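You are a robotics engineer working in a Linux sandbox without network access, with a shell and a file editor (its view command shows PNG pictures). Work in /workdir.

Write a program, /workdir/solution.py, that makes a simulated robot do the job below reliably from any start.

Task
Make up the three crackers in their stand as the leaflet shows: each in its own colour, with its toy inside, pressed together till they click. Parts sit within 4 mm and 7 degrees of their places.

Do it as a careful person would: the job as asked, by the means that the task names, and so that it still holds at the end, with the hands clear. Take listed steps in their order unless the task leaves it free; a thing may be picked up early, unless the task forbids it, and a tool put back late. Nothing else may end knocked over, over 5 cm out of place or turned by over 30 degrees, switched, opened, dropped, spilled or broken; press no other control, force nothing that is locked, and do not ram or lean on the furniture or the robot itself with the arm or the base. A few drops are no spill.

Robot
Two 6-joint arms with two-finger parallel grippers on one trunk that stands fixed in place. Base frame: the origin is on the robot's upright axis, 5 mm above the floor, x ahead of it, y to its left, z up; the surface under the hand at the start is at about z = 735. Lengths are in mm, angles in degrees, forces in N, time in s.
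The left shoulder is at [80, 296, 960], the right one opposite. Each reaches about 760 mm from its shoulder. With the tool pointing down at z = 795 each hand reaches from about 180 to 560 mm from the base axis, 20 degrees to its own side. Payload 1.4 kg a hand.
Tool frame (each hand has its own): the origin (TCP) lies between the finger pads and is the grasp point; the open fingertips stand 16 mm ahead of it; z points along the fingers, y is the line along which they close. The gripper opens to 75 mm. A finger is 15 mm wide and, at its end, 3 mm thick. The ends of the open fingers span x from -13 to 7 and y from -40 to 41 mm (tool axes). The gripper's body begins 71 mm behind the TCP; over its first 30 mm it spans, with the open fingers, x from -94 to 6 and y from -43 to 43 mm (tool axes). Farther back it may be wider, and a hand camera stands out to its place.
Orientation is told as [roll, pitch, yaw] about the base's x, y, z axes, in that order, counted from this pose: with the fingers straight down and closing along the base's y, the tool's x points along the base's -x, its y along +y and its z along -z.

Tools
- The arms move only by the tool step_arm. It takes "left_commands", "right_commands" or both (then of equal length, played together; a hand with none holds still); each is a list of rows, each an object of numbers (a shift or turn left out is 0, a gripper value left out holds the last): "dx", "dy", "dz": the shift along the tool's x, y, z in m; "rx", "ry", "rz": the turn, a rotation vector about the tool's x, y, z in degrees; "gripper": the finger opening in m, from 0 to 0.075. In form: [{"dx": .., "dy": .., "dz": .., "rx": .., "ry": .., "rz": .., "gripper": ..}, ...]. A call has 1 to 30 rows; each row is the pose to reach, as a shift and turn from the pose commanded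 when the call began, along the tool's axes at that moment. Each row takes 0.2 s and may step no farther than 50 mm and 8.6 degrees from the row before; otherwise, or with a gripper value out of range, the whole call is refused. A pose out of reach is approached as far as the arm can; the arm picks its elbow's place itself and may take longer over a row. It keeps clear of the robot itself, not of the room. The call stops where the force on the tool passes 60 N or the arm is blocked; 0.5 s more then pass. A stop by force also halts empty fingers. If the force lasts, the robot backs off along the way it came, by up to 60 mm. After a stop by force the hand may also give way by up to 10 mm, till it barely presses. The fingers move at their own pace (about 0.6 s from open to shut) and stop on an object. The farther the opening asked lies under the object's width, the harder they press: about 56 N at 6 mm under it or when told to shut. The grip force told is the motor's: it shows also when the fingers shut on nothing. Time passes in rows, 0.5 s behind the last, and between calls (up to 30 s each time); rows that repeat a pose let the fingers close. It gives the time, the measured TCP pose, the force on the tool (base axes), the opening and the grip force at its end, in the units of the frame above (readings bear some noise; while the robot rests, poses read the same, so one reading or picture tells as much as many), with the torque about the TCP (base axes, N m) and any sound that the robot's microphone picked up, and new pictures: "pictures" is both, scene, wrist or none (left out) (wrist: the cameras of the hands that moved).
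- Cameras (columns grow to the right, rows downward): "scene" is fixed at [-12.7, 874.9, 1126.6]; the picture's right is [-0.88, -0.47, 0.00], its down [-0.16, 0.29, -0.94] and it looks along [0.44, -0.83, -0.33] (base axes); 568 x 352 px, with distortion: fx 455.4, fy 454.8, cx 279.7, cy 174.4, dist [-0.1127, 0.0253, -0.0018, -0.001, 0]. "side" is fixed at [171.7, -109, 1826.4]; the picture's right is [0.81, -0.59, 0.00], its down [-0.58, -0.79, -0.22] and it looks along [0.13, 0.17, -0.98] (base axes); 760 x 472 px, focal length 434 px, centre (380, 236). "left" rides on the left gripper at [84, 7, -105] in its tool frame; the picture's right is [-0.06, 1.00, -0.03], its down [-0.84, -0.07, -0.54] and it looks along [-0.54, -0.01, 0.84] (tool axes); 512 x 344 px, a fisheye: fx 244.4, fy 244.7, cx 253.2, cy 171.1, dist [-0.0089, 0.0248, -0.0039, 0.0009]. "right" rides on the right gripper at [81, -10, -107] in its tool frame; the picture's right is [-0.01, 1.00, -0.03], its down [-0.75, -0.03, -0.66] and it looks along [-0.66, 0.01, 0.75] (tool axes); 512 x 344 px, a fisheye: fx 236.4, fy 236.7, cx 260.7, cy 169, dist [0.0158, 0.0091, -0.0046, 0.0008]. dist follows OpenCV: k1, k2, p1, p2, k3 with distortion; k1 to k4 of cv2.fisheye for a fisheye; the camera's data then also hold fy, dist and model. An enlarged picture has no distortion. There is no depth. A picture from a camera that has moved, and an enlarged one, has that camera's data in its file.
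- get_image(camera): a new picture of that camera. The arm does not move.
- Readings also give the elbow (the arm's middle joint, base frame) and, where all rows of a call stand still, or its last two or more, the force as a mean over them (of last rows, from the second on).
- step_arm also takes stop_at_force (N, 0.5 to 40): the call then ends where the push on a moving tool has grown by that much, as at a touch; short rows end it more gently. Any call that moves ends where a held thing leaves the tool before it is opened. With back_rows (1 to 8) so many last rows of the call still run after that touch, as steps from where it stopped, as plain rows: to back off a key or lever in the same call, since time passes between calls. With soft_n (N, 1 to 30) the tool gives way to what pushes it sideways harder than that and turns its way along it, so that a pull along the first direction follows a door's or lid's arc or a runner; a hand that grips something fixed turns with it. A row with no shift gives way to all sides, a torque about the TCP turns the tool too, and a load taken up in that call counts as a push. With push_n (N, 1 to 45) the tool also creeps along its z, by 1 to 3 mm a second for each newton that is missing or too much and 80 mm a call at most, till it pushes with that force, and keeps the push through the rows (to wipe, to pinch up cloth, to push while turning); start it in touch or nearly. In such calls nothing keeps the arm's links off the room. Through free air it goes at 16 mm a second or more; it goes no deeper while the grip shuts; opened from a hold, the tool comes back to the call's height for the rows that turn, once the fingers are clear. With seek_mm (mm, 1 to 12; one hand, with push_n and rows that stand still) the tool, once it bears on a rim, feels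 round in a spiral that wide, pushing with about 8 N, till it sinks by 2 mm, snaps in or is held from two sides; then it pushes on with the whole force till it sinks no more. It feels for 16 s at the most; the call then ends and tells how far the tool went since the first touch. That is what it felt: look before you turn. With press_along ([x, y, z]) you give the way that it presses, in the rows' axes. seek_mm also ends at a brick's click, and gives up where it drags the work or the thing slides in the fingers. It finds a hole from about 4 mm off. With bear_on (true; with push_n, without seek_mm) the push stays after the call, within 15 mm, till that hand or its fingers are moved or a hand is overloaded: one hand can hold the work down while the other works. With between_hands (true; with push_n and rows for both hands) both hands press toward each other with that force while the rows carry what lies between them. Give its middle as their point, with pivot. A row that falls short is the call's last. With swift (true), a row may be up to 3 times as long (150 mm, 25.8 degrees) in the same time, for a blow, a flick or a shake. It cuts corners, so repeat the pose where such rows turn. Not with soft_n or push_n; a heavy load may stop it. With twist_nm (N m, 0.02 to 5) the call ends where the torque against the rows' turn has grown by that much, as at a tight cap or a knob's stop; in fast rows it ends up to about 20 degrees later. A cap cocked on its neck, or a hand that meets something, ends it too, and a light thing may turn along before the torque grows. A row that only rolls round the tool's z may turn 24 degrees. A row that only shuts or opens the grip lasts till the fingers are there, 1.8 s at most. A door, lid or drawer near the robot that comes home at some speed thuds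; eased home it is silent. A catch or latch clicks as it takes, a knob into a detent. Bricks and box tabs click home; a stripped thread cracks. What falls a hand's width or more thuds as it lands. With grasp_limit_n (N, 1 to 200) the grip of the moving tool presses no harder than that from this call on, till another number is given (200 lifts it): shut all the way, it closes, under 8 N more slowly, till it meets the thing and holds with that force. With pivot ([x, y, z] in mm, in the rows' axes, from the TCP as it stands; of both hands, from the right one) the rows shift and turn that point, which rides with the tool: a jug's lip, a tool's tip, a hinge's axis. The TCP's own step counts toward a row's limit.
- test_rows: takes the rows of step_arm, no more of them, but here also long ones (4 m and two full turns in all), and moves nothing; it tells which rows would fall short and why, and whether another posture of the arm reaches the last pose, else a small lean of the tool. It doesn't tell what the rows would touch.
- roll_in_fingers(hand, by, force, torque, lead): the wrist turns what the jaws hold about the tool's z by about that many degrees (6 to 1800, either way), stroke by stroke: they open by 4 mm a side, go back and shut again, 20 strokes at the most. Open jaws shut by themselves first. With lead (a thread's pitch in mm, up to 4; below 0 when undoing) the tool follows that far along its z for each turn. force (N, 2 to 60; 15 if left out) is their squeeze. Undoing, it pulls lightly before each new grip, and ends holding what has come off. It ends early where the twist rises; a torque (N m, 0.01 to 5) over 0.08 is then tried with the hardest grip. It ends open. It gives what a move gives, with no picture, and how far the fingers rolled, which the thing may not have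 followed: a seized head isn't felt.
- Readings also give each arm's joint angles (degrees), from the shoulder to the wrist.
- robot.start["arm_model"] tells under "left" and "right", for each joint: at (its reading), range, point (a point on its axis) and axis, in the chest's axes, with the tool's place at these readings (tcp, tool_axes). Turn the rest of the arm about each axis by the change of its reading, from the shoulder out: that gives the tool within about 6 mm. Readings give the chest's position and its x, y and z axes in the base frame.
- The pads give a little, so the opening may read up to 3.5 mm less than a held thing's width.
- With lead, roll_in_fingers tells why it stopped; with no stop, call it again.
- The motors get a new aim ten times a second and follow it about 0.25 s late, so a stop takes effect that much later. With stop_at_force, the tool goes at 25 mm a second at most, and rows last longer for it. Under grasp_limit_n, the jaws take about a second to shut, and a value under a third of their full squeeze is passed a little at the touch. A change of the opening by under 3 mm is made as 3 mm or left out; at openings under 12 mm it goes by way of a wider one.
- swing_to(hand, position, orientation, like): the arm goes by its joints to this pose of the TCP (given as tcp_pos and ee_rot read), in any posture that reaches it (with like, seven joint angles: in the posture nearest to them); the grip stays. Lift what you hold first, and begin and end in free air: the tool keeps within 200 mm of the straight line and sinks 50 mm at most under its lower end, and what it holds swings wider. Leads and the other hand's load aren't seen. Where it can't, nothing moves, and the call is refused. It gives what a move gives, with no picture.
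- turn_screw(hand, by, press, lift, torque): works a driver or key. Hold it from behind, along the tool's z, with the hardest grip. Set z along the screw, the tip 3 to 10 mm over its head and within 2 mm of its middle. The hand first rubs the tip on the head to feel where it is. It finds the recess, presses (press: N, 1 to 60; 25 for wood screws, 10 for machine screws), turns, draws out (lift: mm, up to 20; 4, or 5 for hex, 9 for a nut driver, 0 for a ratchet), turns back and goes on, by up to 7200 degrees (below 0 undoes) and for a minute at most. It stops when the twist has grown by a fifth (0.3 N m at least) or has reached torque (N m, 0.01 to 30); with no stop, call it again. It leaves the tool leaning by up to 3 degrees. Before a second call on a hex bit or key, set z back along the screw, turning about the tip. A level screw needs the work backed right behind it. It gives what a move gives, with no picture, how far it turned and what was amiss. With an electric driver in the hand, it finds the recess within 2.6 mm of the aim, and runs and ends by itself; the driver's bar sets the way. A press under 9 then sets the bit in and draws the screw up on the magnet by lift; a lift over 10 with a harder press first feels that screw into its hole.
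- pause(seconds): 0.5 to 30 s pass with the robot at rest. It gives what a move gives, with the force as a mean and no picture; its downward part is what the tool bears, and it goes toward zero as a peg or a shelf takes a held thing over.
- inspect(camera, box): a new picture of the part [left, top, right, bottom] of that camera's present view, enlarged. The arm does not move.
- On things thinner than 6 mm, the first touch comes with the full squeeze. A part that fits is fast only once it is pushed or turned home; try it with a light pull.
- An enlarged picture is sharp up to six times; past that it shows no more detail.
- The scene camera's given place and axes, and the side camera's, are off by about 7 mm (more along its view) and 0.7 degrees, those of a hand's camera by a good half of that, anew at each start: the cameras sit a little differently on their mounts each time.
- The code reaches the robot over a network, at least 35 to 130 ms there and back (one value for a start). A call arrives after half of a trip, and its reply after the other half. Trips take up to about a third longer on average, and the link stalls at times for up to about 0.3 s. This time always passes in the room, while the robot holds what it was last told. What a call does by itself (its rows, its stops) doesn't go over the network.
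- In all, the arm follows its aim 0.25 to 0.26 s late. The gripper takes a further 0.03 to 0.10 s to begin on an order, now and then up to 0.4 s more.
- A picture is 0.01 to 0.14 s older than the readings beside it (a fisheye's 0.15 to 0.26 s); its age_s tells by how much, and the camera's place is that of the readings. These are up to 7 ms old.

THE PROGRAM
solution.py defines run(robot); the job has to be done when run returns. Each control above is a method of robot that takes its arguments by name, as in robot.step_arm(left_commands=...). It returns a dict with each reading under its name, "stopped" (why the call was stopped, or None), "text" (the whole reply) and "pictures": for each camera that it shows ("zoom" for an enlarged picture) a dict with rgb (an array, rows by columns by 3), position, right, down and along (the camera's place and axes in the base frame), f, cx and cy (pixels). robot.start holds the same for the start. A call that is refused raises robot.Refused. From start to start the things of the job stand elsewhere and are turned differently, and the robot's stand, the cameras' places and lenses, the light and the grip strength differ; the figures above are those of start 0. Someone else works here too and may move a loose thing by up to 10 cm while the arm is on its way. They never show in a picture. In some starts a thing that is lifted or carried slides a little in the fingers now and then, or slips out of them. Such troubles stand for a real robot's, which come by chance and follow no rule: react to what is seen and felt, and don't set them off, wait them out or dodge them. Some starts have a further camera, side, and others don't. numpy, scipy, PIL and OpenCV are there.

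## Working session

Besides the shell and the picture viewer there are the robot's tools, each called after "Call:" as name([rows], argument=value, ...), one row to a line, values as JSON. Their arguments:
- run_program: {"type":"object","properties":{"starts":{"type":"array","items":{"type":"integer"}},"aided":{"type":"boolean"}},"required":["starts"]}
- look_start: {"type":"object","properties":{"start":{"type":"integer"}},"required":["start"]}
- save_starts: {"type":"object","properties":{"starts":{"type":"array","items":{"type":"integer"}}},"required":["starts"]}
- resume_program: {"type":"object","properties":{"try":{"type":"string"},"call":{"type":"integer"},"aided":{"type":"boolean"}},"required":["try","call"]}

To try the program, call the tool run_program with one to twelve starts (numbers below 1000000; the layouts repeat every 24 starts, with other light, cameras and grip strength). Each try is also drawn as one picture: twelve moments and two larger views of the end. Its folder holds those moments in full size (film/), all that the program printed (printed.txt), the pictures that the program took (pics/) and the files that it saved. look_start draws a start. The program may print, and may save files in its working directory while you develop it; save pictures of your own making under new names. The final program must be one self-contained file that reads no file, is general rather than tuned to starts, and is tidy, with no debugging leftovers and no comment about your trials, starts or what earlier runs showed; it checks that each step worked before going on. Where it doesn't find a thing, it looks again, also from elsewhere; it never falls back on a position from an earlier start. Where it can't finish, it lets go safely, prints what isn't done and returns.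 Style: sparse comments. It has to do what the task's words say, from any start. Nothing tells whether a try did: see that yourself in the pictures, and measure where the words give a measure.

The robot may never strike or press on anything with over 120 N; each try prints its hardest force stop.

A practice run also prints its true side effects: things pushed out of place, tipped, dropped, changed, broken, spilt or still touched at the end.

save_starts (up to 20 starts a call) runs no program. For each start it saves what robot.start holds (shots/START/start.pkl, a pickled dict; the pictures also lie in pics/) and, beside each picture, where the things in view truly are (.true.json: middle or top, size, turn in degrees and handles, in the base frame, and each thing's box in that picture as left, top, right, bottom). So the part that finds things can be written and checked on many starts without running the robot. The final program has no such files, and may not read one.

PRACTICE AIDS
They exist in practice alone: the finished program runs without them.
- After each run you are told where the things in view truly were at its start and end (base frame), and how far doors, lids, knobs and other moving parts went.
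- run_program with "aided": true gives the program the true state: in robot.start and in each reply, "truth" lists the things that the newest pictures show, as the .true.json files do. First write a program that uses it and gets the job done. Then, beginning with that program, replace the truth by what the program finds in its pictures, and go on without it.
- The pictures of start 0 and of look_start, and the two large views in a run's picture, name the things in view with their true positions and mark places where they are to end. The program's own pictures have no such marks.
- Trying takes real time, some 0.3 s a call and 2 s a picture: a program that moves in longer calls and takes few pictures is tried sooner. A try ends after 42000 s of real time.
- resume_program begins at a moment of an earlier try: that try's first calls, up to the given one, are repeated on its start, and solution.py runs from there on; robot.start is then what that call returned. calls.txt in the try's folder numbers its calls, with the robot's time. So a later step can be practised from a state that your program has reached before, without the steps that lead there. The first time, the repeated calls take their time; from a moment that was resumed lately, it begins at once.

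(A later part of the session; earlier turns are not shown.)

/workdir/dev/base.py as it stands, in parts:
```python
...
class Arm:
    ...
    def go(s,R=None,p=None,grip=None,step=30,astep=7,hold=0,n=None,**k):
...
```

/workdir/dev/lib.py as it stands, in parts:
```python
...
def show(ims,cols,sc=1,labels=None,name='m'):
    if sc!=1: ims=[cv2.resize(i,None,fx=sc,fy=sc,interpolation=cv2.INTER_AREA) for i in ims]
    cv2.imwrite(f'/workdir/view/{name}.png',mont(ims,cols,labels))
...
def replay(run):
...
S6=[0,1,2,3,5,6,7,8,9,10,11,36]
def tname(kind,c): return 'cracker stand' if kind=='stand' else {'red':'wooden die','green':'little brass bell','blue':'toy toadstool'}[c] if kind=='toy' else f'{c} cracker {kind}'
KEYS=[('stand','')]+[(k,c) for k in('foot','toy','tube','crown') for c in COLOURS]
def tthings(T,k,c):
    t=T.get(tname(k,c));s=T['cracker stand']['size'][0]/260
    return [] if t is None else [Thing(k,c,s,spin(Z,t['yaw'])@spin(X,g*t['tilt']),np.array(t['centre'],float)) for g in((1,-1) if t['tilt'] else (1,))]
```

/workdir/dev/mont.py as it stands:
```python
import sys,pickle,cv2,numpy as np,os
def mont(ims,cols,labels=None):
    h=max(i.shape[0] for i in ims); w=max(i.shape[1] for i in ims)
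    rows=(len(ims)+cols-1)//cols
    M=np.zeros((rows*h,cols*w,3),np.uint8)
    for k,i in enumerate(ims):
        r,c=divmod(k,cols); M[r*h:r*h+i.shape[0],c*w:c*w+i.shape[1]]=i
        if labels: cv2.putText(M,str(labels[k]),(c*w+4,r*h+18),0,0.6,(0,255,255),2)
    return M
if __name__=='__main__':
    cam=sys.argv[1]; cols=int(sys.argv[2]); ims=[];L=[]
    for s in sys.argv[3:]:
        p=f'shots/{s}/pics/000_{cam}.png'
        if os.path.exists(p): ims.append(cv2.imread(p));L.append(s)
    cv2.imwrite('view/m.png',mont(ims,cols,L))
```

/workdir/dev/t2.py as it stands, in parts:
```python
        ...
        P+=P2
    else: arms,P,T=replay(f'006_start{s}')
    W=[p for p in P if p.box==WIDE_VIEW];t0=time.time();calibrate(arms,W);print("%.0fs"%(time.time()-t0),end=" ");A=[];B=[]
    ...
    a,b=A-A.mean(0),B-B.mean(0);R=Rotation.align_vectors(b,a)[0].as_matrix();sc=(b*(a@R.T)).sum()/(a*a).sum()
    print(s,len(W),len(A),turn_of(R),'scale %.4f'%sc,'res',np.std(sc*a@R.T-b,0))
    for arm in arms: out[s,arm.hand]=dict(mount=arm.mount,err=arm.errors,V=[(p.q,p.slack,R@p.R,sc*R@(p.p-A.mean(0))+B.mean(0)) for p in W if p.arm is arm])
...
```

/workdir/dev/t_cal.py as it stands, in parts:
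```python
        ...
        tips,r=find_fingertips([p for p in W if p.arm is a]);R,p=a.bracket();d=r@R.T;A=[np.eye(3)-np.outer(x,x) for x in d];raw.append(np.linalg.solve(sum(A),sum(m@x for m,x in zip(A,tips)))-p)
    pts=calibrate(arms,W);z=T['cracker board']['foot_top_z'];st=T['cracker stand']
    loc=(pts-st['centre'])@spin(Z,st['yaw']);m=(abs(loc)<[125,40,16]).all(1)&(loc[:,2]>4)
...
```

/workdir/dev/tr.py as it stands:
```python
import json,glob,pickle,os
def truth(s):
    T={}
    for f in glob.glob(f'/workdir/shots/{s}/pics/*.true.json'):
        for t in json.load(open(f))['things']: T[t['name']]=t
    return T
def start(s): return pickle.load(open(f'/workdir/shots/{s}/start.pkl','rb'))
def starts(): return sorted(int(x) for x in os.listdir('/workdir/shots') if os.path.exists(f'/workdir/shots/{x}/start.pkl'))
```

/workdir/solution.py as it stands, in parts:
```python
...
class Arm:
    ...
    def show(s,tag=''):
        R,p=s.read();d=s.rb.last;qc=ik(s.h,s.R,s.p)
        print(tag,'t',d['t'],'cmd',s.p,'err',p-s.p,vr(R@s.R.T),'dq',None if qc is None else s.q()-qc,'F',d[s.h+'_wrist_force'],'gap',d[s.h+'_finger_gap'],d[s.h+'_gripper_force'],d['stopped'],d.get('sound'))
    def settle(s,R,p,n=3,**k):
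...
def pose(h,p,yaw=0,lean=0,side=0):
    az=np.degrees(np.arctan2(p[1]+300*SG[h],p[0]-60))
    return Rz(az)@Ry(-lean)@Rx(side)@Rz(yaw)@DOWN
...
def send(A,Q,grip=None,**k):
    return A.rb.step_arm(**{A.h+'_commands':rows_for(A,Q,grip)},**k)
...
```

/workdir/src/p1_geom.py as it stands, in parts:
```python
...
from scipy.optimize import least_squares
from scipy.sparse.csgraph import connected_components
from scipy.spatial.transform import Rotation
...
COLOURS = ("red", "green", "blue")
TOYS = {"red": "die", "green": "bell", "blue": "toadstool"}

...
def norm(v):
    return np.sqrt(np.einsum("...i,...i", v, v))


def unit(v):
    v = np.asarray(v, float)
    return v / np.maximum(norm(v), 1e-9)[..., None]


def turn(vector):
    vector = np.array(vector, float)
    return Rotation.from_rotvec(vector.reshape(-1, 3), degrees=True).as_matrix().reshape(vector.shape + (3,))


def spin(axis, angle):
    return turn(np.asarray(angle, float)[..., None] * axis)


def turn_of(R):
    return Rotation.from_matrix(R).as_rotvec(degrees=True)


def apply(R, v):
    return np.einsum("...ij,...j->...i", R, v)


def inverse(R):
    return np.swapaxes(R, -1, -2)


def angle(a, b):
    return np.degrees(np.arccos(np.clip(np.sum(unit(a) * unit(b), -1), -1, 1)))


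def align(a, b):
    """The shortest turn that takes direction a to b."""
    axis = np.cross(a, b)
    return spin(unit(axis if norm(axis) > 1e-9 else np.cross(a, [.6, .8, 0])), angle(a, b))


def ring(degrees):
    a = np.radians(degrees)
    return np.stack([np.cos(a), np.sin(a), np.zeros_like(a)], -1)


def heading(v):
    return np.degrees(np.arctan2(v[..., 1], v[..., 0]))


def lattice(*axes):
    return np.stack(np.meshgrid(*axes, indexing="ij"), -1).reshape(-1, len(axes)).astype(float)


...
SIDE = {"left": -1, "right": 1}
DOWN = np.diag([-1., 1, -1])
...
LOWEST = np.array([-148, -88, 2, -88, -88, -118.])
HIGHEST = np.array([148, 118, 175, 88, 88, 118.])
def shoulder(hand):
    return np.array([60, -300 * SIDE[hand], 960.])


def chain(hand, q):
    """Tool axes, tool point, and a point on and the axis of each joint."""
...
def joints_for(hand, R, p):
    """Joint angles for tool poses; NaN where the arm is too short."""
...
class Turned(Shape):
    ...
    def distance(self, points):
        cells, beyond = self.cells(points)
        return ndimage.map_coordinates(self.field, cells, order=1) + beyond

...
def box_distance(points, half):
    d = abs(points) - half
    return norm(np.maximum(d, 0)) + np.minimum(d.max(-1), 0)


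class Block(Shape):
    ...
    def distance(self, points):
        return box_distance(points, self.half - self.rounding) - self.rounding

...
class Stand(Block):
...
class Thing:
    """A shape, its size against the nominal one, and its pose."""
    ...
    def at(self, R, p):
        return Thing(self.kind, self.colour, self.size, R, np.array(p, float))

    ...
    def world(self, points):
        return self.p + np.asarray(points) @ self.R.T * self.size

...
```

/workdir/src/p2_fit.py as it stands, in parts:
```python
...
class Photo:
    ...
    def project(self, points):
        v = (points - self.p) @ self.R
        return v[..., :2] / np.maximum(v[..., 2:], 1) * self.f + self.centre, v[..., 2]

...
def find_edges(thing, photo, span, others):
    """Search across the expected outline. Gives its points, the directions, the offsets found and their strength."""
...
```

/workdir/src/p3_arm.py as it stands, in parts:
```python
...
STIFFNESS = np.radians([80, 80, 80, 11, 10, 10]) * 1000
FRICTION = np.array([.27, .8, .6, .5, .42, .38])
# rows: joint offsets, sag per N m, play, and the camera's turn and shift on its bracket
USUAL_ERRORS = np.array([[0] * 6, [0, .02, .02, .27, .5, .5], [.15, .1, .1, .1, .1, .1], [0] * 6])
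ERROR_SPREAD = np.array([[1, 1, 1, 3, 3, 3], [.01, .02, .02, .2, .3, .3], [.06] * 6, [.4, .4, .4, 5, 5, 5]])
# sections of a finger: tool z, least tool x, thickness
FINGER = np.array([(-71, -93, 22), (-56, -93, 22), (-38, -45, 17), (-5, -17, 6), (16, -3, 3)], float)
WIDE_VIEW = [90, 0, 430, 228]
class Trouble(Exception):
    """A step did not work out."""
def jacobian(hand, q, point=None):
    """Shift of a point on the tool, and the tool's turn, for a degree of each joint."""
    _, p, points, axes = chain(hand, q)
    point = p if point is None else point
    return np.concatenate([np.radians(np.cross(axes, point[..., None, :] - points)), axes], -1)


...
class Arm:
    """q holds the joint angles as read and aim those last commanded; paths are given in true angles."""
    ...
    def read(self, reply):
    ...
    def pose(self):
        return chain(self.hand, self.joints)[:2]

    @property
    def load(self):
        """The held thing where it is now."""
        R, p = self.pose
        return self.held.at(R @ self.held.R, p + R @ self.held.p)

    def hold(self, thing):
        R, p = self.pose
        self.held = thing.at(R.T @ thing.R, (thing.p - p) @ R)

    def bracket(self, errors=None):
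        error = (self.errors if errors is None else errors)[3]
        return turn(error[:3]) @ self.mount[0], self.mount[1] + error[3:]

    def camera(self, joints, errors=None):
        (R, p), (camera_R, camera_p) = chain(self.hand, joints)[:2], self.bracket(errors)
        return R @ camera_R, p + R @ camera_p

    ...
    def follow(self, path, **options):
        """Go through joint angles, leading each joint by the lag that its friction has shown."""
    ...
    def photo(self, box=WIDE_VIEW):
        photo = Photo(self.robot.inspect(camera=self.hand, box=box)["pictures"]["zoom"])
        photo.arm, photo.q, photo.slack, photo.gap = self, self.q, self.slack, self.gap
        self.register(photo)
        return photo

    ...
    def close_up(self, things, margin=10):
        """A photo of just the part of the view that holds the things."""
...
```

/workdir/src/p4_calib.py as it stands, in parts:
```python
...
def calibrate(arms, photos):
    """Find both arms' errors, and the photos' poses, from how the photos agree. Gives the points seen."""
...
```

```bash
cd /workdir/src && python3 - <<'E'
s=open('p3_arm.py').read()
a=s.index("# rows: joint offsets");b=s.index("# sections of a finger")
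s=s[:a]+'''# rows: joint offsets, sag per N m, play, the camera's turn and shift on its bracket, the base's turn and shift
USUAL_ERRORS = np.array([[0, .2, 0, 0, 0, 0], [0, .045, .03, .33, .5, 0], [.15, 0, 0, .08, .1, 0], [0] * 6, [0, -1, 0, 0, 0, 0]])
ERROR_SPREAD = np.array([[.7, .7, .7, 3, 3, 3], [.01, .02, .02, .15, .2, .1], [.04, .02, .02, .05, .05, .05],
                         [.35, .35, .35, 6, 6, 6], [.35, .35, .01, 5, 5, 5]])
'''+s[b:]
s=s.replace('''        return chain(self.hand, self.joints)[:2]
''','''        return self.forward(self.joints)
''')
s=s.replace("(camera_R, camera_p) = chain(self.hand, joints)[:2], self","(camera_R, camera_p) = self.forward(joints, errors), self")
s=s.replace('''    def bracket(self''','''    def base(self, errors=None):
        """The turn and shift from where the arm should stand to where it does."""
        error = (self.errors if errors is None else errors)[4]
        R = turn(error[:3])
        return R, error[3:] + shoulder(self.hand) - R @ shoulder(self.hand)

    def forward(self, joints, errors=None):
        (R, p), (base_R, base_p) = chain(self.hand, joints)[:2], self.base(errors)
        return base_R @ R, p @ base_R.T + base_p

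    def solve(self, R, p):
        base_R, base_p = self.base()
        return joints_for(self.hand, base_R.T @ R, (p - base_p) @ base_R)

    def bracket(self''')
open('p3_arm.py','w').write(s)
E
cd ../dev; cat > t1.py <<'E'
from lib import *
ims=[]
for s in S6:
    arms,P,T=replay(f'006_start{s}');W=[p for p in P if p.box==WIDE_VIEW];pts=calibrate(arms,W)
    for a in arms:a.robot=None;a.reply=None
    pickle.dump((arms,P,T,pts),open(f'/tmp/c{s}.pkl','wb'))
    A=[];B=[]
    for k,c in KEYS:
        if k=='toy':continue
        r=[fit(t,[p for p in W if norm(p.p-t.p)<600],spans=(20,12,8,5,3,2),noise=.4,loose=(20,)*6+(3,)) for t in tthings(T,k,c)]
        if r:
            f,q=max(r,key=lambda a:a[1]);t=tthings(T,k,c)[0]
            if q>.45:A.append(f.p);B.append(t.p)
    A,B=np.array(A),np.array(B)
    a,b=A-A.mean(0),B-B.mean(0);R=Rotation.align_vectors(b,a)[0].as_matrix();sc=(b*(a@R.T)).sum()/(a*a).sum()
    print(s,len(A),turn_of(R),'scale %.4f'%sc,'res',np.std(sc*a@R.T-b,0))
    pickle.dump((R,B.mean(0)-R@A.mean(0)),open(f'/tmp/al{s}.pkl','wb'))
    q=(pts-A.mean(0))@R.T+B.mean(0);im=np.full((400,500,3),255,np.uint8);z0=T['cracker board']['foot_top_z'][1]
    for x,y,z in q:
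        h=z-z0;col=(0,160,0) if abs(h)<1.5 else (255,0,0) if abs(h+9)<1.5 else (0,0,255) if h>80 else (0,0,0) if h>0 else (180,180,180)
        cv2.circle(im,(int(250-y/3.2),int(400-x/3)),2,col,-1)
    ims.append(im)
show(ims,4,.75,[str(s) for s in S6])
E
python3 t1.py
```

```text
0 7 [ 0.1  -0.24 -0.27] scale 1.0004 res [0.2  0.25 0.23]
1 8 [-0.01 -0.26  0.24] scale 1.0007 res [0.13 0.32 0.26]
2 9 [ 0.07  0.01 -0.63] scale 1.0003 res [0.37 0.36 0.28]
3 10 [-0.07 -0.03 -0.15] scale 0.9976 res [0.54 0.39 0.25]
5 9 [-0.1  -0.21  0.73] scale 1.0014 res [0.33 0.39 0.62]
6 10 [-0.05 -0.36  0.61] scale 1.0018 res [0.35 0.3  0.21]
7 9 [-0.03 -0.01 -0.23] scale 1.0006 res [0.23 0.33 0.31]
8 9 [-0.14 -0.32  0.  ] scale 0.9990 res [0.35 0.37 0.4 ]
9 9 [ 0.07 -0.06 -0.82] scale 1.0030 res [0.47 0.2  0.32]
10 10 [ 0.15  0.2  -0.09] scale 1.0015 res [0.36 0.38 0.2 ]
11 7 [ 0.07 -0.11 -0.38] scale 0.9989 res [0.35 0.28 0.37]
36 8 [ 0.03 -0.15 -0.07] scale 0.9982 res [0.28 0.17 0.49]
```

View /workdir/view/m.png

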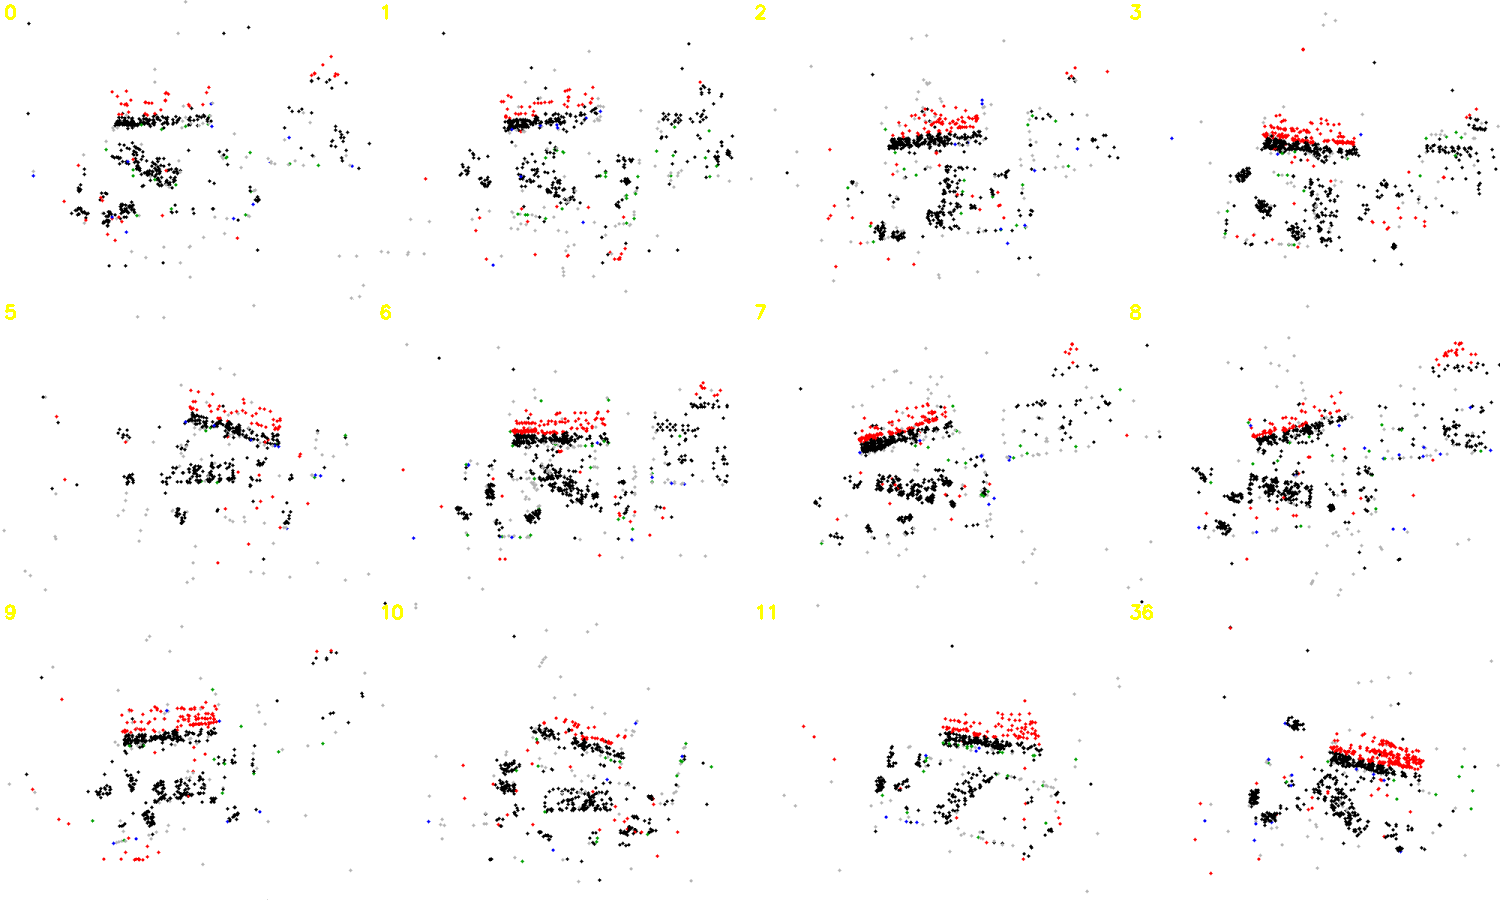

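```bash
cd /workdir/src && sed -i 's/\[0, -1, 0, 0, 0, 0\]/[0, -1.1, 0, 0, 0, 0]/' p3_arm.py
cd ../dev; cat > t4.py <<'E'
from lib import *
for s in S6:
    arms,P,T,pts=pickle.load(open(f'/tmp/c{s}.pkl','rb'));R,t=pickle.load(open(f'/tmp/al{s}.pkl','rb'));q=pts@R.T+t;b=T['cracker board'];z0=b['foot_top_z'][0]
    q=q[q[:,2]>z0+25];rng=np.random.default_rng(0);tri=q[rng.integers(len(q),size=(2000,3))];n=unit(np.cross(tri[:,1]-tri[:,0],tri[:,2]-tri[:,0]));n*=np.sign(n[:,2:])
    inl=(abs(q@n.T-(n*tri[:,0]).sum(1))<2)&(n[:,2]<.8)&(n[:,2]>.2);m=inl[:,inl.sum(0).argmax()];c=q[m].mean(0);n=np.linalg.svd(q[m]-c)[2][2];n*=np.sign(n[2]);u=unit(np.cross(Z,n));v=np.cross(n,u)
    foot=c-v*(c[2]-z0)/v[2];L=T.get('cracker leaflet');f=unit(n*[1,1,0])
    print(s,m.sum(),'slope %.1f'%angle(n,Z),'yaw %.1f'%(heading(u)-b['yaw']),'foot from mat centre %.0f'%((b['centre']-foot)@f),b['size'],'u',np.percentile((q[m]-b['centre'])@u,[0,2,98,100]).round(),L and ((L['centre']-foot)@f).round(),L and L['size'])
E
python3 t4.py
```

```text
0 132 slope 60.3 yaw 1.8 foot from mat centre 228 [707.0, 270.0, 9.0] u [-223. -206.  163.  178.] None None
1 162 slope 60.1 yaw 14.4 foot from mat centre 228 [710.0, 276.0, 9.0] u [-173. -164.  215.  222.] None None
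2 266 slope 59.9 yaw 0.4 foot from mat centre 216 [748.0, 275.0, 9.0] u [-182. -170.  205.  211.] None None
3 377 slope 60.0 yaw -0.4 foot from mat centre 225 [735.0, 271.0, 8.0] u [-244. -234.  141.  158.] -100.0 [420.0, 193.0, 265.0]
5 153 slope 60.0 yaw -5.0 foot from mat centre 206 [713.0, 274.0, 9.0] u [-138. -137.  247.  247.] -100.0 [420.0, 193.0, 265.0]
6 296 slope 60.2 yaw 3.7 foot from mat centre 221 [722.0, 288.0, 8.0] u [-148. -142.  239.  257.] None None
7 360 slope 59.8 yaw 6.3 foot from mat centre 211 [729.0, 269.0, 9.0] u [-123. -116.  261.  274.] None None
8 184 slope 59.9 yaw 9.9 foot from mat centre 194 [756.0, 273.0, 9.0] u [-67. -63. 313. 332.] None None
9 231 slope 60.2 yaw -6.2 foot from mat centre 210 [716.0, 275.0, 8.0] u [-195. -186.  202.  766.] -99.0 [420.0, 193.0, 265.0]
10 122 slope 60.0 yaw -4.7 foot from mat centre 232 [719.0, 278.0, 8.0] u [-249. -231.  140.  150.] -99.0 [420.0, 193.0, 265.0]
11 231 slope 60.1 yaw 6.5 foot from mat centre 213 [706.0, 269.0, 9.0] u [-121. -116.  259.  285.] -99.0 [420.0, 193.0, 265.0]
36 482 slope 60.3 yaw -2.4 foot from mat centre 160 [735.0, 268.0, 9.0] u [-121. -109.  265.  276.] -99.0 [420.0, 193.0, 265.0]
```

```bash
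cd /workdir/src && cat > p5_room.py <<'E'


# ---------------------------------------------------------------- what is where

MAT_THICKNESS = 9
PLUG = 9.8


def hand_balls(arm, opening):
    """The hand as balls (x, y, z, radius) in the tool frame, with more margin the farther from the tips."""
    balls = []
    for z in (14.5, 10, 5, 0, -6, -13, -21, -30, -40, -51, -62):
        back, thick = (np.interp(z, FINGER[:, 0], FINGER[:, k]) for k in (1, 2))
        for x in np.linspace(back + thick / 2, 6 - thick / 2, int((6 - back) / max(5, thick)) + 1):
            balls += [(x, side * (opening + thick) / 2, z, thick / 2) for side in (-1, 1)]
    balls += [(x, y, -79, 18) for x, y in lattice(np.linspace(-80, -6, 4), np.linspace(-46, 46, 5))]
    balls += [(-44, 0, z, 36) for z in (-110, -140, -170)] + [(-80, 0, -106, 20)]
    R, p = arm.bracket()
    camera = np.r_[p - 19 * R[:, 2], 26]
    return np.vstack([balls, camera, np.linspace(np.r_[camera[:3], 12], [0, 0, camera[2], 12], 6)])


def arm_balls(arm, joints):
    _, _, points, axes = chain(arm.hand, joints)
    root, elbow, wrist, knuckle = (points[..., k, :] for k in (1, 2, 3, 4))
    centres = [knuckle, knuckle - 68 * axes[..., 4, :], *np.linspace(wrist, elbow, 6), *np.linspace(elbow, root, 6)[1:]]
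    return np.concatenate([np.stack(centres, -2), np.full(joints.shape[:-1] + (len(centres), 1), 50)], -1)


def thing_balls(thing):
    heights = np.linspace(-1, 1, 3) * max(thing.shape.height / 2 - thing.shape.radius / 2, 0)
    return np.c_[thing.world(heights[:, None] * Z), np.full(3, thing.radius * 1.12)]


def placed(balls, R, p):
    centres = balls[:, :3] @ inverse(R) + p[..., None, :]
    return np.concatenate([centres, np.broadcast_to(balls[:, 3:], centres.shape[:-1] + (1,))], -1)


def find_leaflets(points, floor):
    """The slanting leaflets, each as the planes (normals, offsets) that enclose it."""
    rng, leaflets, points = np.random.default_rng(0), [], points[(points[:, 2] > floor + 20) & (points[:, 2] < floor + 270)]
    while len(points) > 25 and len(leaflets) < 2:
        a, b = points[rng.integers(len(points), size=(2, 3000))]
        fronts = unit(np.cross(b - a, Z))
        normals = -np.sign(fronts[:, :1]) * fronts * .866 + Z / 2
        near = abs(points @ normals.T - (normals * a).sum(1)) < 2
        near &= (norm(points[:, None] - a) < 400) & (abs(fronts[:, 0]) > .5)
        k = (np.where(points[:, 2] > floor + 75, 1, .3) @ near).argmax()
        if (points[near[:, k], 2] > floor + 75).sum() < 7:
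            break
        along, front = unit(np.cross(Z, normals[k])), normals[k] @ a[k]
        low, high = np.percentile(points[near[:, k]] @ along, [1.5, 98.5])
        leaflets.append((np.array([normals[k], along, -along, Z]),
                         np.array([front + 1, max(high + 22, low + 400), -min(low - 22, high - 400), floor + 268])))
        points = points[(points @ leaflets[-1][0].T - leaflets[-1][1]).max(1) > 10]
    return leaflets


class Room:
    """The things found so far and everything else that the arms must keep off."""

    def __init__(self, arms):
        self.arms, self.things, self.leaflets, self.clutter = arms, {}, [], None
        self.floor, self.mat, self.size = 750., None, 1.

    def add(self, thing):
        self.things[thing.key] = thing
        return thing

    def others(self, thing):
        return [t for t in self.things.values() if t.key != thing.key]

    def ground(self, points):
        """The height of the mat or the table under points."""
        if self.mat is None:
            return np.full(points.shape[:-1], self.floor)
        return self.floor - MAT_THICKNESS * np.clip(self.off_mat(points) / 4 - .5, 0, 1)

    def off_mat(self, points):
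        R, middle, half = self.mat
        return (abs((points[..., :2] - middle) @ R) - half).max(-1)

    def clearance(self, arm, balls, things=None, ground=True):
        """The least gap between each set of balls and the room."""
        points, radii = balls[..., :3], balls[..., 3]
        gaps = box_distance(points - [0, 0, 450], np.array([140, 400, 450]))
        if ground:
            gaps = np.minimum(gaps, points[..., 2] - self.ground(points))
        for normals, offsets in self.leaflets:
            gaps = np.minimum(gaps, (points @ normals.T - offsets).max(-1))
        other = self.arms[arm is self.arms[0]]
        for ball in np.vstack([arm_balls(other, other.joints), placed(OTHER_HAND, *other.pose)]):
            gaps = np.minimum(gaps, norm(points - ball[:3]) - ball[3])
        for thing in self.things.values() if things is None else things:
            near = norm(points - thing.p) < thing.reach + radii + 30
            gaps[near] = np.minimum(gaps[near], thing.distance(points[near]))
        if self.clutter is not None:
            low = points[..., 2] - radii < self.floor + 100
            gaps[low] = np.minimum(gaps[low], self.clutter.query(points[low], distance_upper_bound=60)[0])
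        return (gaps - radii).min(-1)

    def gap(self, arm, joints, opening, things=None, load=None):
        """The clearance of the arm, and of a load given in the tool frame, at each set of joint angles."""
        balls = np.vstack([hand_balls(arm, opening)] + ([thing_balls(load)] if load else []))
        balls = np.concatenate([placed(balls, *arm.forward(joints)), arm_balls(arm, joints)[..., :8, :]], -2)
        return self.clearance(arm, balls, things)

    def route(self, arm, goal, opening):
        """Joint angles to pass through on a clear way to the goal."""
        rng, ends = np.random.default_rng(0), np.array([arm.joints, goal])
        (R, p), end_gaps = arm.forward(ends), self.gap(arm, ends, opening, load=arm.held)
        nodes = [ends] + [arm.solve(R, p + Z * up - unit((p - shoulder(arm.hand)) * [1, 1, 0]) * back)
                          for up, back in ((50, 0), (110, 0), (60, 60), (120, 80), (200, 60))]
        for margin, spread in (25, 18), (15, 30), (8, 45):
            nodes.append(ends[0] + rng.random((150, 1)) * (ends[1] - ends[0]) + rng.normal(0, spread, (150, 6)))
            q = np.vstack(nodes[1:])
            q = q[leeway(q) > 6]
            q = np.vstack([ends, q[self.gap(arm, q, opening, load=arm.held) > margin]])
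            marks = np.c_[arm.forward(q)[1], q * [3, 3, 2, 2, 2, 1]]
            lengths, checked = norm(marks[:, None] - marks) + 40, set()
            for _ in range(250):
                before = dijkstra(lengths, indices=1, return_predecessors=True)[1]
                way = [0]
                while before[way[-1]] >= 0:
                    way.append(before[way[-1]])
                for a, b in set(zip(way, way[1:])) - checked:
                    path = np.linspace(q[a], q[b], int(lengths[a, b] / 14))
                    away = norm(np.c_[arm.forward(path)[1], path][:, None] - np.c_[p, ends])
                    if (self.gap(arm, path, opening, load=arm.held) < np.minimum((end_gaps - 2 + away / 8).min(1), margin)).any():
                        lengths[a, b] = lengths[b, a] = 0
                        break
                    checked.add((a, b))
                else:
                    if way[-1] == 1:
                        return q[way[1:]]
                    break
        raise Trouble(f"no clear way for the {arm.hand} arm")


OTHER_HAND = np.array([(-10, 0, -20, 60), (-44, 0, -80, 75), (30, 0, -120, 30), (92, 0, -120, 40)])


def leeway(joints):
    """Degrees left to the nearest joint limit, or to a straight elbow."""
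    room = np.minimum(joints - np.where(np.arange(6) == 2, 24, LOWEST), HIGHEST - joints).min(-1)
    return np.nan_to_num(room, nan=-1)
E
python3 - <<'E'
s=open('p1_geom.py').read().replace("import connected_components","import connected_components, dijkstra\nfrom scipy.spatial import cKDTree");open('p1_geom.py','w').write(s)
s=open('p5_room.py').read()
a=s.index("\n\nOTHER_HAND = np.array")
s=s[:a].replace("PLUG = 9.8\n","PLUG = 9.8\nOTHER_HAND = np.array([(-10, 0, -20, 60), (-44, 0, -80, 75), (30, 0, -120, 30), (92, 0, -120, 40)])\n").replace("leeway(q) > 6","arm.leeway(q) > 3")
open('p5_room.py','w').write(s)
s=open('p3_arm.py').read()
s=s.replace('''    def bracket(self''','''    def leeway(self, joints):
        """Degrees left to the nearest joint limit, or to a straight elbow."""
        q = joints - self.errors[0]
        return np.nan_to_num(np.minimum(np.minimum(q - LOWEST, HIGHEST - q).min(-1), q[..., 2] - 22), nan=-1)

    def bracket(self''')
open('p3_arm.py','w').write(s)
E
cat > p7_plan.py <<'E'


# ---------------------------------------------------------------- choosing grasps

# heights above a part's underside at which it can be gripped, with their cost
GRIP_HEIGHTS = {"foot": {54: 0, 11: 2}, "tube": {68: 0, 52: .3, 36: 1, 20: 2}, "crown": {56: 0, 12: 3},
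                "die": {12: 0}, "bell": {13: 0}, "toadstool": {15.5: 0}}
BACK_OFF = 55


def grips(thing):
    """Tool poses on an upright thing, in its axes, and their cost."""
    toy = thing.kind == "toy"
    heights = GRIP_HEIGHTS[str(thing) if toy else thing.kind]
    depths = {9: 0} if toy else {1: 0, 8: 1.5}
    height, depth, lean = lattice(list(heights), list(depths), np.arange(-180, 180, 10)).T
    R = spin(Y, -lean) @ DOWN
    p = Z * (height[:, None] - thing.shape.height / 2) * thing.size - apply(R, np.c_[depth / 3 - 3, 0 * depth, depth])
    return R, p, np.array([heights[h] + depths[d] for h, d in zip(height, depth)])


def turns_of(thing):
    """The orientations in which the thing looks the same."""
    if str(thing) == "die":
        return thing.R @ spin(Z, np.arange(0, 360, 90))
    return thing.R @ spin(Z, heading(thing.R[2]) + np.arange(0, 360, 10))


class Options:
    """For each grip, the cheapest way for an arm to have it on a thing at rest, and to come and go."""

    def __init__(self, room, arm, thing, grip_R, grip_p, wanted=None, push=0., rise=40):
        self.arm, self.thing = arm, thing
        turns, things = turns_of(thing), room.others(thing) + [thing]
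        R, p = turns @ grip_R[:, None], thing.p + apply(turns, grip_p[:, None])
        joints = np.array([arm.solve(R, p + shift) for shift in (0, Z * rise, *(-R[..., 2] * d for d in (18, 36, BACK_OFF)))])
        leeway = arm.leeway(joints).min(0)
        if wanted is not None:
            leeway[~wanted] = -1
        k = np.nonzero(leeway > 3)
        cost, opening = np.full(leeway.shape, np.inf), np.zeros(leeway.shape)
        strain = jacobian(arm.hand, joints[0][k], thing.p)[..., 2] * -push * np.degrees(1) / STIFFNESS
        leeway[k] = np.minimum(leeway[k], arm.leeway(joints[0][k] + strain))
        cost[k] = 12 / np.maximum(leeway[k], 1) + (angle(R[k][..., 2], -Z) / 60) ** 2 + (norm(strain[:, 3:]) / 20) ** 2
        k = np.nonzero(leeway > 3)
        clear = room.gap(arm, joints[0][k], 2 * thing.radius + 6, things) > 1
        k, gaps = (k[0][clear], k[1][clear]), np.zeros(leeway.shape)
        for width in 2 * thing.radius + np.array([7, 11, 18]):
            gap = room.gap(arm, joints[[0, 2, 3, 4]][:, k[0], k[1]], width, things).min(0)
            gap = np.minimum(gap, room.gap(arm, joints[1][k], 2 * thing.radius, things[:-1])) + width / 1000
            opening[k], gaps[k] = np.where(gap > gaps[k], width, opening[k]), np.maximum(gap, gaps[k])
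        cost = np.where(gaps > 1.2, cost + 15 / np.maximum(gaps, 1), np.inf)
        best = np.arange(len(cost)), cost.argmin(1)
        self.cost, self.R, self.p, self.opening, self.gap = cost[best], R[best], p[best], opening[best], gaps[best]


def seat(room, kind, colour):
    """Where a part belongs, from the part that it rests on."""
    part, stand = Thing(kind, colour, room.size), room.things["stand", ""]
    if kind == "foot":
        under, point = stand, [(COLOURS.index(colour) - 1) * Stand.PITCH, Stand.SOCKET_Y, 10 - Stand.SOCKET_DEPTH]
    else:
        under = room.things["tube" if kind == "crown" else "foot", colour]
        point = Z * (under.shape.height / 2 - (0 if kind == "toy" else PLUG))
    return part.at(spin(Z, heading(stand.R[:, 0])), under.world(point) + Z * part.height / 2)
E
cd ../dev; cat > t_plan.py <<'E'
from lib import *
import tr,types
def wedge(L,floor):
    u=ring(L['yaw']);f=np.cross(Z,u);f=-f*np.sign(f[0]);c=np.array(L['centre']);foot=c+f*99;foot[2]=floor-9;n=f*.866+Z/2
    return np.array([n,u,-u,Z]),np.array([n@foot+1,u@c+214,-u@c+214,floor+268])
def room_of(s):
    T=tr.truth(s);rb=types.SimpleNamespace(start=tr.start(s));arms=[Arm(rb,h) for h in SIDE];room=Room(arms);b=T['cracker board']
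    for a in arms:a.q=np.array([-60*SIDE[a.hand],-20,100,70,0,0.])
    room.floor=b['foot_top_z'][1];room.mat=spin(Z,b['yaw'])[:2,:2],np.array(b['centre'][:2]),np.array(b['size'][:2])/2
    room.leaflets=[wedge(T['cracker leaflet'],room.floor)] if 'cracker leaflet' in T else []
    for k,c in KEYS:
        for t in tthings(T,k,c)[:1]:room.add(t);room.size=t.size
    return room,arms,T
if __name__=='__main__':
  for s in map(int,sys.argv[1:]):
    room,arms,T=room_of(s);t0=time.time();out=[]
    for k,c in KEYS[1:]:
        goal=seat(room,k,c);gR,gp,gc=grips(goal);PL=[Options(room,a,goal,gR,gp,push=25*(k in('tube','crown'))) for a in arms];r=[]
        for t in tthings(T,k,c):
            PK=[Options(room,a,t,gR,gp) for a in arms];tot=np.array([a.cost+b.cost+gc for a,b in zip(PK,PL)])
            r.append('%.0f'%tot.min() if np.isfinite(tot.min()) else 'NOPICK' if not np.isfinite([a.cost for a in PK]).any() else 'NOPLACE' if not np.isfinite([a.cost for a in PL]).any() else 're')
        out.append('/'.join(r));room.add(goal)
    print(s,'%.0fs'%(time.time()-t0),' | '.join(' '.join(out[i:i+3]) for i in(0,3,6,9)),flush=True)
E
(python3 t_plan.py 0 1 2 3 4 5 6 7 8 9 10 11 > /tmp/a.txt & python3 t_plan.py 13 14 15 16 17 18 19 20 21 22 23 >/tmp/b.txt; wait); cat /tmp/a.txt /tmp/b.txt
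```

```text
0 27s 4 4 4/4 | re re 4 | 6/8 7/8 8/8 | re/re 8/8 7/8
1 29s 4 4 4 | 12 8 5 | 8/7 16/9 8/15 | re/11 8/8 6/10
2 40s 4 4 4 | 8 6 4 | 7/re 12/11 6/6 | 10/9 7/11 6/8
3 42s 4 4 4 | 7 5 4 | 7/8 8/6 6/6 | 7/9 6/9 8/7
4 34s 4 4 4 | 6 6 5 | 15/re re/9 8/7 | 7/8 7/12 8/14
5 26s 4 5 5 | 10 6 5 | 8/10 6/re 7/8 | 7/7 11/7 6/8
6 28s 4 4 4 | re 6 4 | 7/7 8/9 8/8 | 7/11 7/13 7/8
7 30s 5 4 4 | 8 7 5 | 11/7 7/7 10/8 | 8/9 6/8 6/9
8 31s 4/4 4 4 | 7 7 5 | 8/14 8/re 7/9 | 8/7 7/8 7/8
9 33s 4 4 4 | 7 6 16/9 | 8/6 12/8 6/11 | 9/7 7/9 6/8
10 37s 4 4 4 | 6 5 4 | 6/7 7/8 6/7 | 11/re 7/10 9/7
11 31s 4 4 4 | 6 5 5 | re/7 8/10 11/re | 7/7 re/9 6/7
13 35s 4 4 4 | 6 5 4 | 7/9 9/7 7/7 | 7/6 6/8 7/6
14 28s 4 5 5 | 9 6 5 | re/9 re/re 10/8 | 7/6 8/8 9/10
15 38s 4 4 4 | 10 7 5 | 7/re 6/7 6/6 | 12/8 8/8 9/11
16 43s 4 4 4 | 7 6 5 | 7/6 10/7 7/8 | 8/6 14/8 9/6
17 30s 4 4/4 4 | 9 7 5 | 8/10 9/re 8/9 | 8/8 9/7 8/6
18 24s 4 5 4 | 12 6 4 | 6/6 re/re 8/6 | 6/7 14/11 7/10
19 36s 4 4 4 | 8 5 4 | 14/7 6/6 10/8 | 8/12 6/7 8/6
20 30s 4 4 5 | 11 7 5 | 13/8 8/8 6/6 | 12/9 9/9 10/6
21 39s 4 4 4 | 7 6 5 | 6/12 7/6 9/7 | 7/re 11/10 8/re
22 39s 4 4 4 | 7 6 4 | 6/6 8/re 6/6 | 18/7 7/7 7/8
23 34s 4 4 4 | 7 6 9/7 | re/8 9/7 9/8 | 12/6 7/12 7/9
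```

```bash
cd /workdir/dev && cat > x0.py <<'E'


# ---------------------------------------------------------------- experiment
import time
np.set_printoptions(precision=2,suppress=True,linewidth=170)
SURVEY=np.array([[26, 23, 81, 82, 33, -77],[-23, 0, 83, 84, -17, -64],[-42, 3, 123, 77, -31, 28],[-17, 31, 76, 83, -27, 64],[-16, -11, 86, 83, -4, 32],[3, -18, 129, 47, 30, 67],[41, 21, 68, 77, 26, 73]],float)
PARK=np.array([55,-15,105,75,0,0.])
def mirrored(arm,q): s=-SIDE[arm.hand];return q*[s,1,1,1,s,s]
def tname(kind,c): return 'cracker stand' if kind=='stand' else {'red':'wooden die','green':'little brass bell','blue':'toy toadstool'}[c] if kind=='toy' else f'{c} cracker {kind}'
KEYS=[('stand','')]+[(k,c) for k in('foot','toy','tube','crown') for c in COLOURS]
def tthings(T,k,c):
    t=T.get(tname(k,c));s=T['cracker stand']['size'][0]/260
    return [] if t is None else [Thing(k,c,s,spin(Z,t['yaw'])@spin(X,g*t['tilt']),np.array(t['centre'],float)) for g in((1,-1) if t['tilt'] else (1,))]
N=[0]
def draw(ph,things,tag,others=()):
    im=ph.rgb[:,:,::-1].copy()
    for t in things:
        P,_,d,w=find_edges(t,ph,1,[o for o in others if o.key!=t.key])
        for u,k in zip(ph.project(P)[0],(w>.2)&(abs(d)<.45)): cv2.circle(im,tuple(np.round(u).astype(int).tolist()),2,(255,255,0) if k else (255,0,255),-1)
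    N[0]+=1;cv2.imwrite(f'd{N[0]:03d}_{tag}.png'.replace(' ','_'),im)
def tell(robot,*keys):
    T={t['name']:t for t in robot.get_image(camera='scene')['truth']}
    print('   TRUE',[(k,T[tname(*k)]['centre'],T[tname(*k)]['tilt']) for k in keys if tname(*k) in T])
def line(arm,R,p,step=8,**k):
    R0,p0=arm.pose;w=turn_of(R@R0.T);t=np.linspace(0,1,int(max(norm(p-p0)/step,norm(w)/4))+2)[1:,None]
    arm.follow(arm.solve(turn(t*w)@R0,p0+t*(p-p0)),**k)
def settle(arm,R,p,point=np.zeros(3),tol=.7,tries=8):
    E=[]
    for i in range(tries):
        line(arm,R,p);R1,p1=arm.pose;e=p1+R1@point-p-R@point;E.append(norm(e*[1,1,.5]))
        if E[-1]<tol:break
    print('   settle',np.array(E),e,'F',arm.force);return e
def squeeze(arm,o,**k): arm.send([arm.aim]*3,o,**k)
def run(robot):
    arms=[Arm(robot,h) for h in SIDE];room=Room(arms);W=[];T={t['name']:t for t in robot.start['truth']}
    for q in SURVEY:
        for a in arms:a.follow(mirrored(a,q));a.send([a.aim]);W.append(a.photo())
    for a in arms:a.follow(mirrored(a,PARK))
    pts=calibrate(arms,W)
    for k,c in KEYS:
        r=[fit(t,[p for p in W if norm(p.p-t.p)<600],spans=(20,12,8,5,3,2),noise=.4) for t in tthings(T,k,c)]
        if r:room.add(max(r,key=lambda a:a[1])[0])
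    st=room.add(fit(room.things['stand',''],[p for p in W],spans=(3,2),noise=.4,loose=(20,)*6+(3,))[0]);room.size=st.size
    for t in room.things.values():t.size=st.size
    room.floor=st.p[2]-st.height/2;room.leaflets=find_leaflets(pts,room.floor);b=T['cracker board'];room.mat=spin(Z,b['yaw'])[:2,:2],np.array(b['centre'][:2]),np.array(b['size'][:2])/2
    for kind,c in TODO:
        goal=seat(room,kind,c);thing=room.things[kind,c];gR,gp,gc=grips(goal);push=25*(kind in('tube','crown'))
        PK=[Options(room,a,thing,gR,gp) for a in arms];PL=[Options(room,a,goal,gR,gp,np.isfinite(k.cost),push=push) for a,k in zip(arms,PK)]
        tot=np.array([a.cost+b.cost+gc for a,b in zip(PK,PL)]);i,g=np.unravel_index(tot.argmin(),tot.shape);arm,pk,pl=arms[i],PK[i],PL[i]
        print('==',thing,arm.hand,tot.min(),'lean',angle(pk.R[g][:,2],-Z),angle(pl.R[g][:,2],-Z),'q',arm.solve(pl.R[g],pl.p[g]))
        if not np.isfinite(tot.min()):
            if kind=='toy':continue
            break
        R,p,op=pk.R[g],pk.p[g],pk.opening[g]
        arm.follow(room.route(arm,arm.solve(R,p-BACK_OFF*R[:,2]),op),opening=op);arm.send([arm.aim])
        ph=arm.close_up([thing]);f,s=fit(thing,[ph],room.others(thing),loose=(20,20,2,20,20,20,1e-3));draw(ph,[f],f'see {thing}');print('   seen',f.p-thing.p,s);room.add(f);p=p+f.p-thing.p
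        settle(arm,R,p-30*R[:,2],tol=1.5);settle(arm,R,p,tol=1,tries=4)
        squeeze(arm,0,grasp_limit_n=GRIP[kind]);arm.hold(f);del room.things[f.key];print('   gap',arm.gap,2*f.radius,arm.reply[arm.hand+'_gripper_force'])
        line(arm,R,p+40*Z);arm.send([arm.aim])
        def inhand(ph):
            old=arm.held;f,s=fit(arm.load,[ph],room.things.values(),loose=(5,5,5,20,20,20,1e-3));arm.hold(f);print('   held',arm.held.p,arm.held.axis,'moved',arm.held.p-old.p,angle(arm.held.axis,old.axis),s,'gap',arm.gap);return f
        ph=arm.close_up([arm.load]);draw(ph,[inhand(ph)],f'held {thing}')
        def over(h):
            R=align(pl.R[g]@arm.held.axis,Z)@pl.R[g];return R,goal.p+Z*h-R@arm.held.p
        depth={'foot':12,'toy':0,'tube':PLUG,'crown':PLUG}[kind]*room.size;uk={'foot':('stand',''),'toy':('foot',c),'tube':('foot',c),'crown':('tube',c)}[kind]
        arm.follow(room.route(arm,arm.solve(*over(50)),arm.gap),pace=.7);arm.send([arm.aim])
        for h in(None,depth+5):
            tip=arm.held.p-arm.held.axis*thing.height/2
            if h:settle(arm,*over(depth+32),tip,tol=1.5);settle(arm,*over(h),tip)
            u=room.things[uk];ph=arm.close_up([arm.load,goal if kind=='foot' else u],25 if kind=='foot' else 8);f=inhand(ph)
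            u2,s=fit(u,[ph],room.others(u)+[f],loose=(5,5,1.5,1,1,2,1e-3));print('   under',u2.p-u.p,angle(u2.axis,Z),s);room.add(u2);draw(ph,[f,u2],f'over {thing}',[f,u2]);goal=seat(room,kind,c)
        tip=arm.held.p-arm.held.axis*thing.height/2;arm.clicked=False
        for h in np.arange(depth+2.5,-1.5,-2):
            e=settle(arm,*over(h),tip,tol=.6,tries=6 if h>depth else 3);print('  h',h,arm.clicked)
            if e[2]>2.5:break
        tell(robot,thing.key,uk)
        if kind!='toy':
            hz=arm.load.p[2]-goal.p[2];R0,p0=arm.pose;lead=arm.lag.mean(0).copy()
            for F in [3,6,9,12,15,18,22,26,30,35,40][:3 if kind=='foot' else 20]:
              for rep in range(2):
                p1=p0.copy();p1[2]=arm.pose[1][2];qg=arm.solve(R0,p1);err=qg-arm.joints;lead+=.6*err
                arm.send([arm.q+err+lead-F*np.degrees(jacobian(arm.hand,arm.joints,arm.load.p)[:,2])/STIFFNESS],pace=.5)
                print('   press',F,arm.force,'h',arm.load.p-goal.p,'tilt %.1f'%angle(arm.load.axis,Z),'lead',lead,arm.clicked)
                if arm.clicked and rep==0:print([l for l in arm.reply['text'].split('\n') if 'click' in l],[k for k in arm.reply if 'ound' in k])
              if arm.clicked:break
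            tell(robot,thing.key,uk)
            arm.send([arm.q+arm.lag.mean(0)],pace=.4);print('   relax',arm.force,arm.load.p-goal.p)
        op=pl.opening[g];squeeze(arm,op);arm.held=None;room.add(goal);R,p=arm.pose;line(arm,R,p-BACK_OFF*R[:,2]);arm.send([arm.aim])
        ph=arm.close_up([goal]);f,s=fit(goal,[ph],room.others(goal));draw(ph,[f],f'set {thing}',room.others(goal));print('   set',f.p-goal.p,angle(f.axis,Z),s)
        tell(robot,thing.key,uk)
        arm.follow(room.route(arm,mirrored(arm,PARK),op))
    print(' '*3000)
GRIP={'foot':25,'toy':12,'tube':25,'crown':40}
TODO=[(k,'blue') for k in('foot','toy','tube','crown')]
E
cat ../src/p*.py x0.py > ../solution.py
```

```text
(no output)
```

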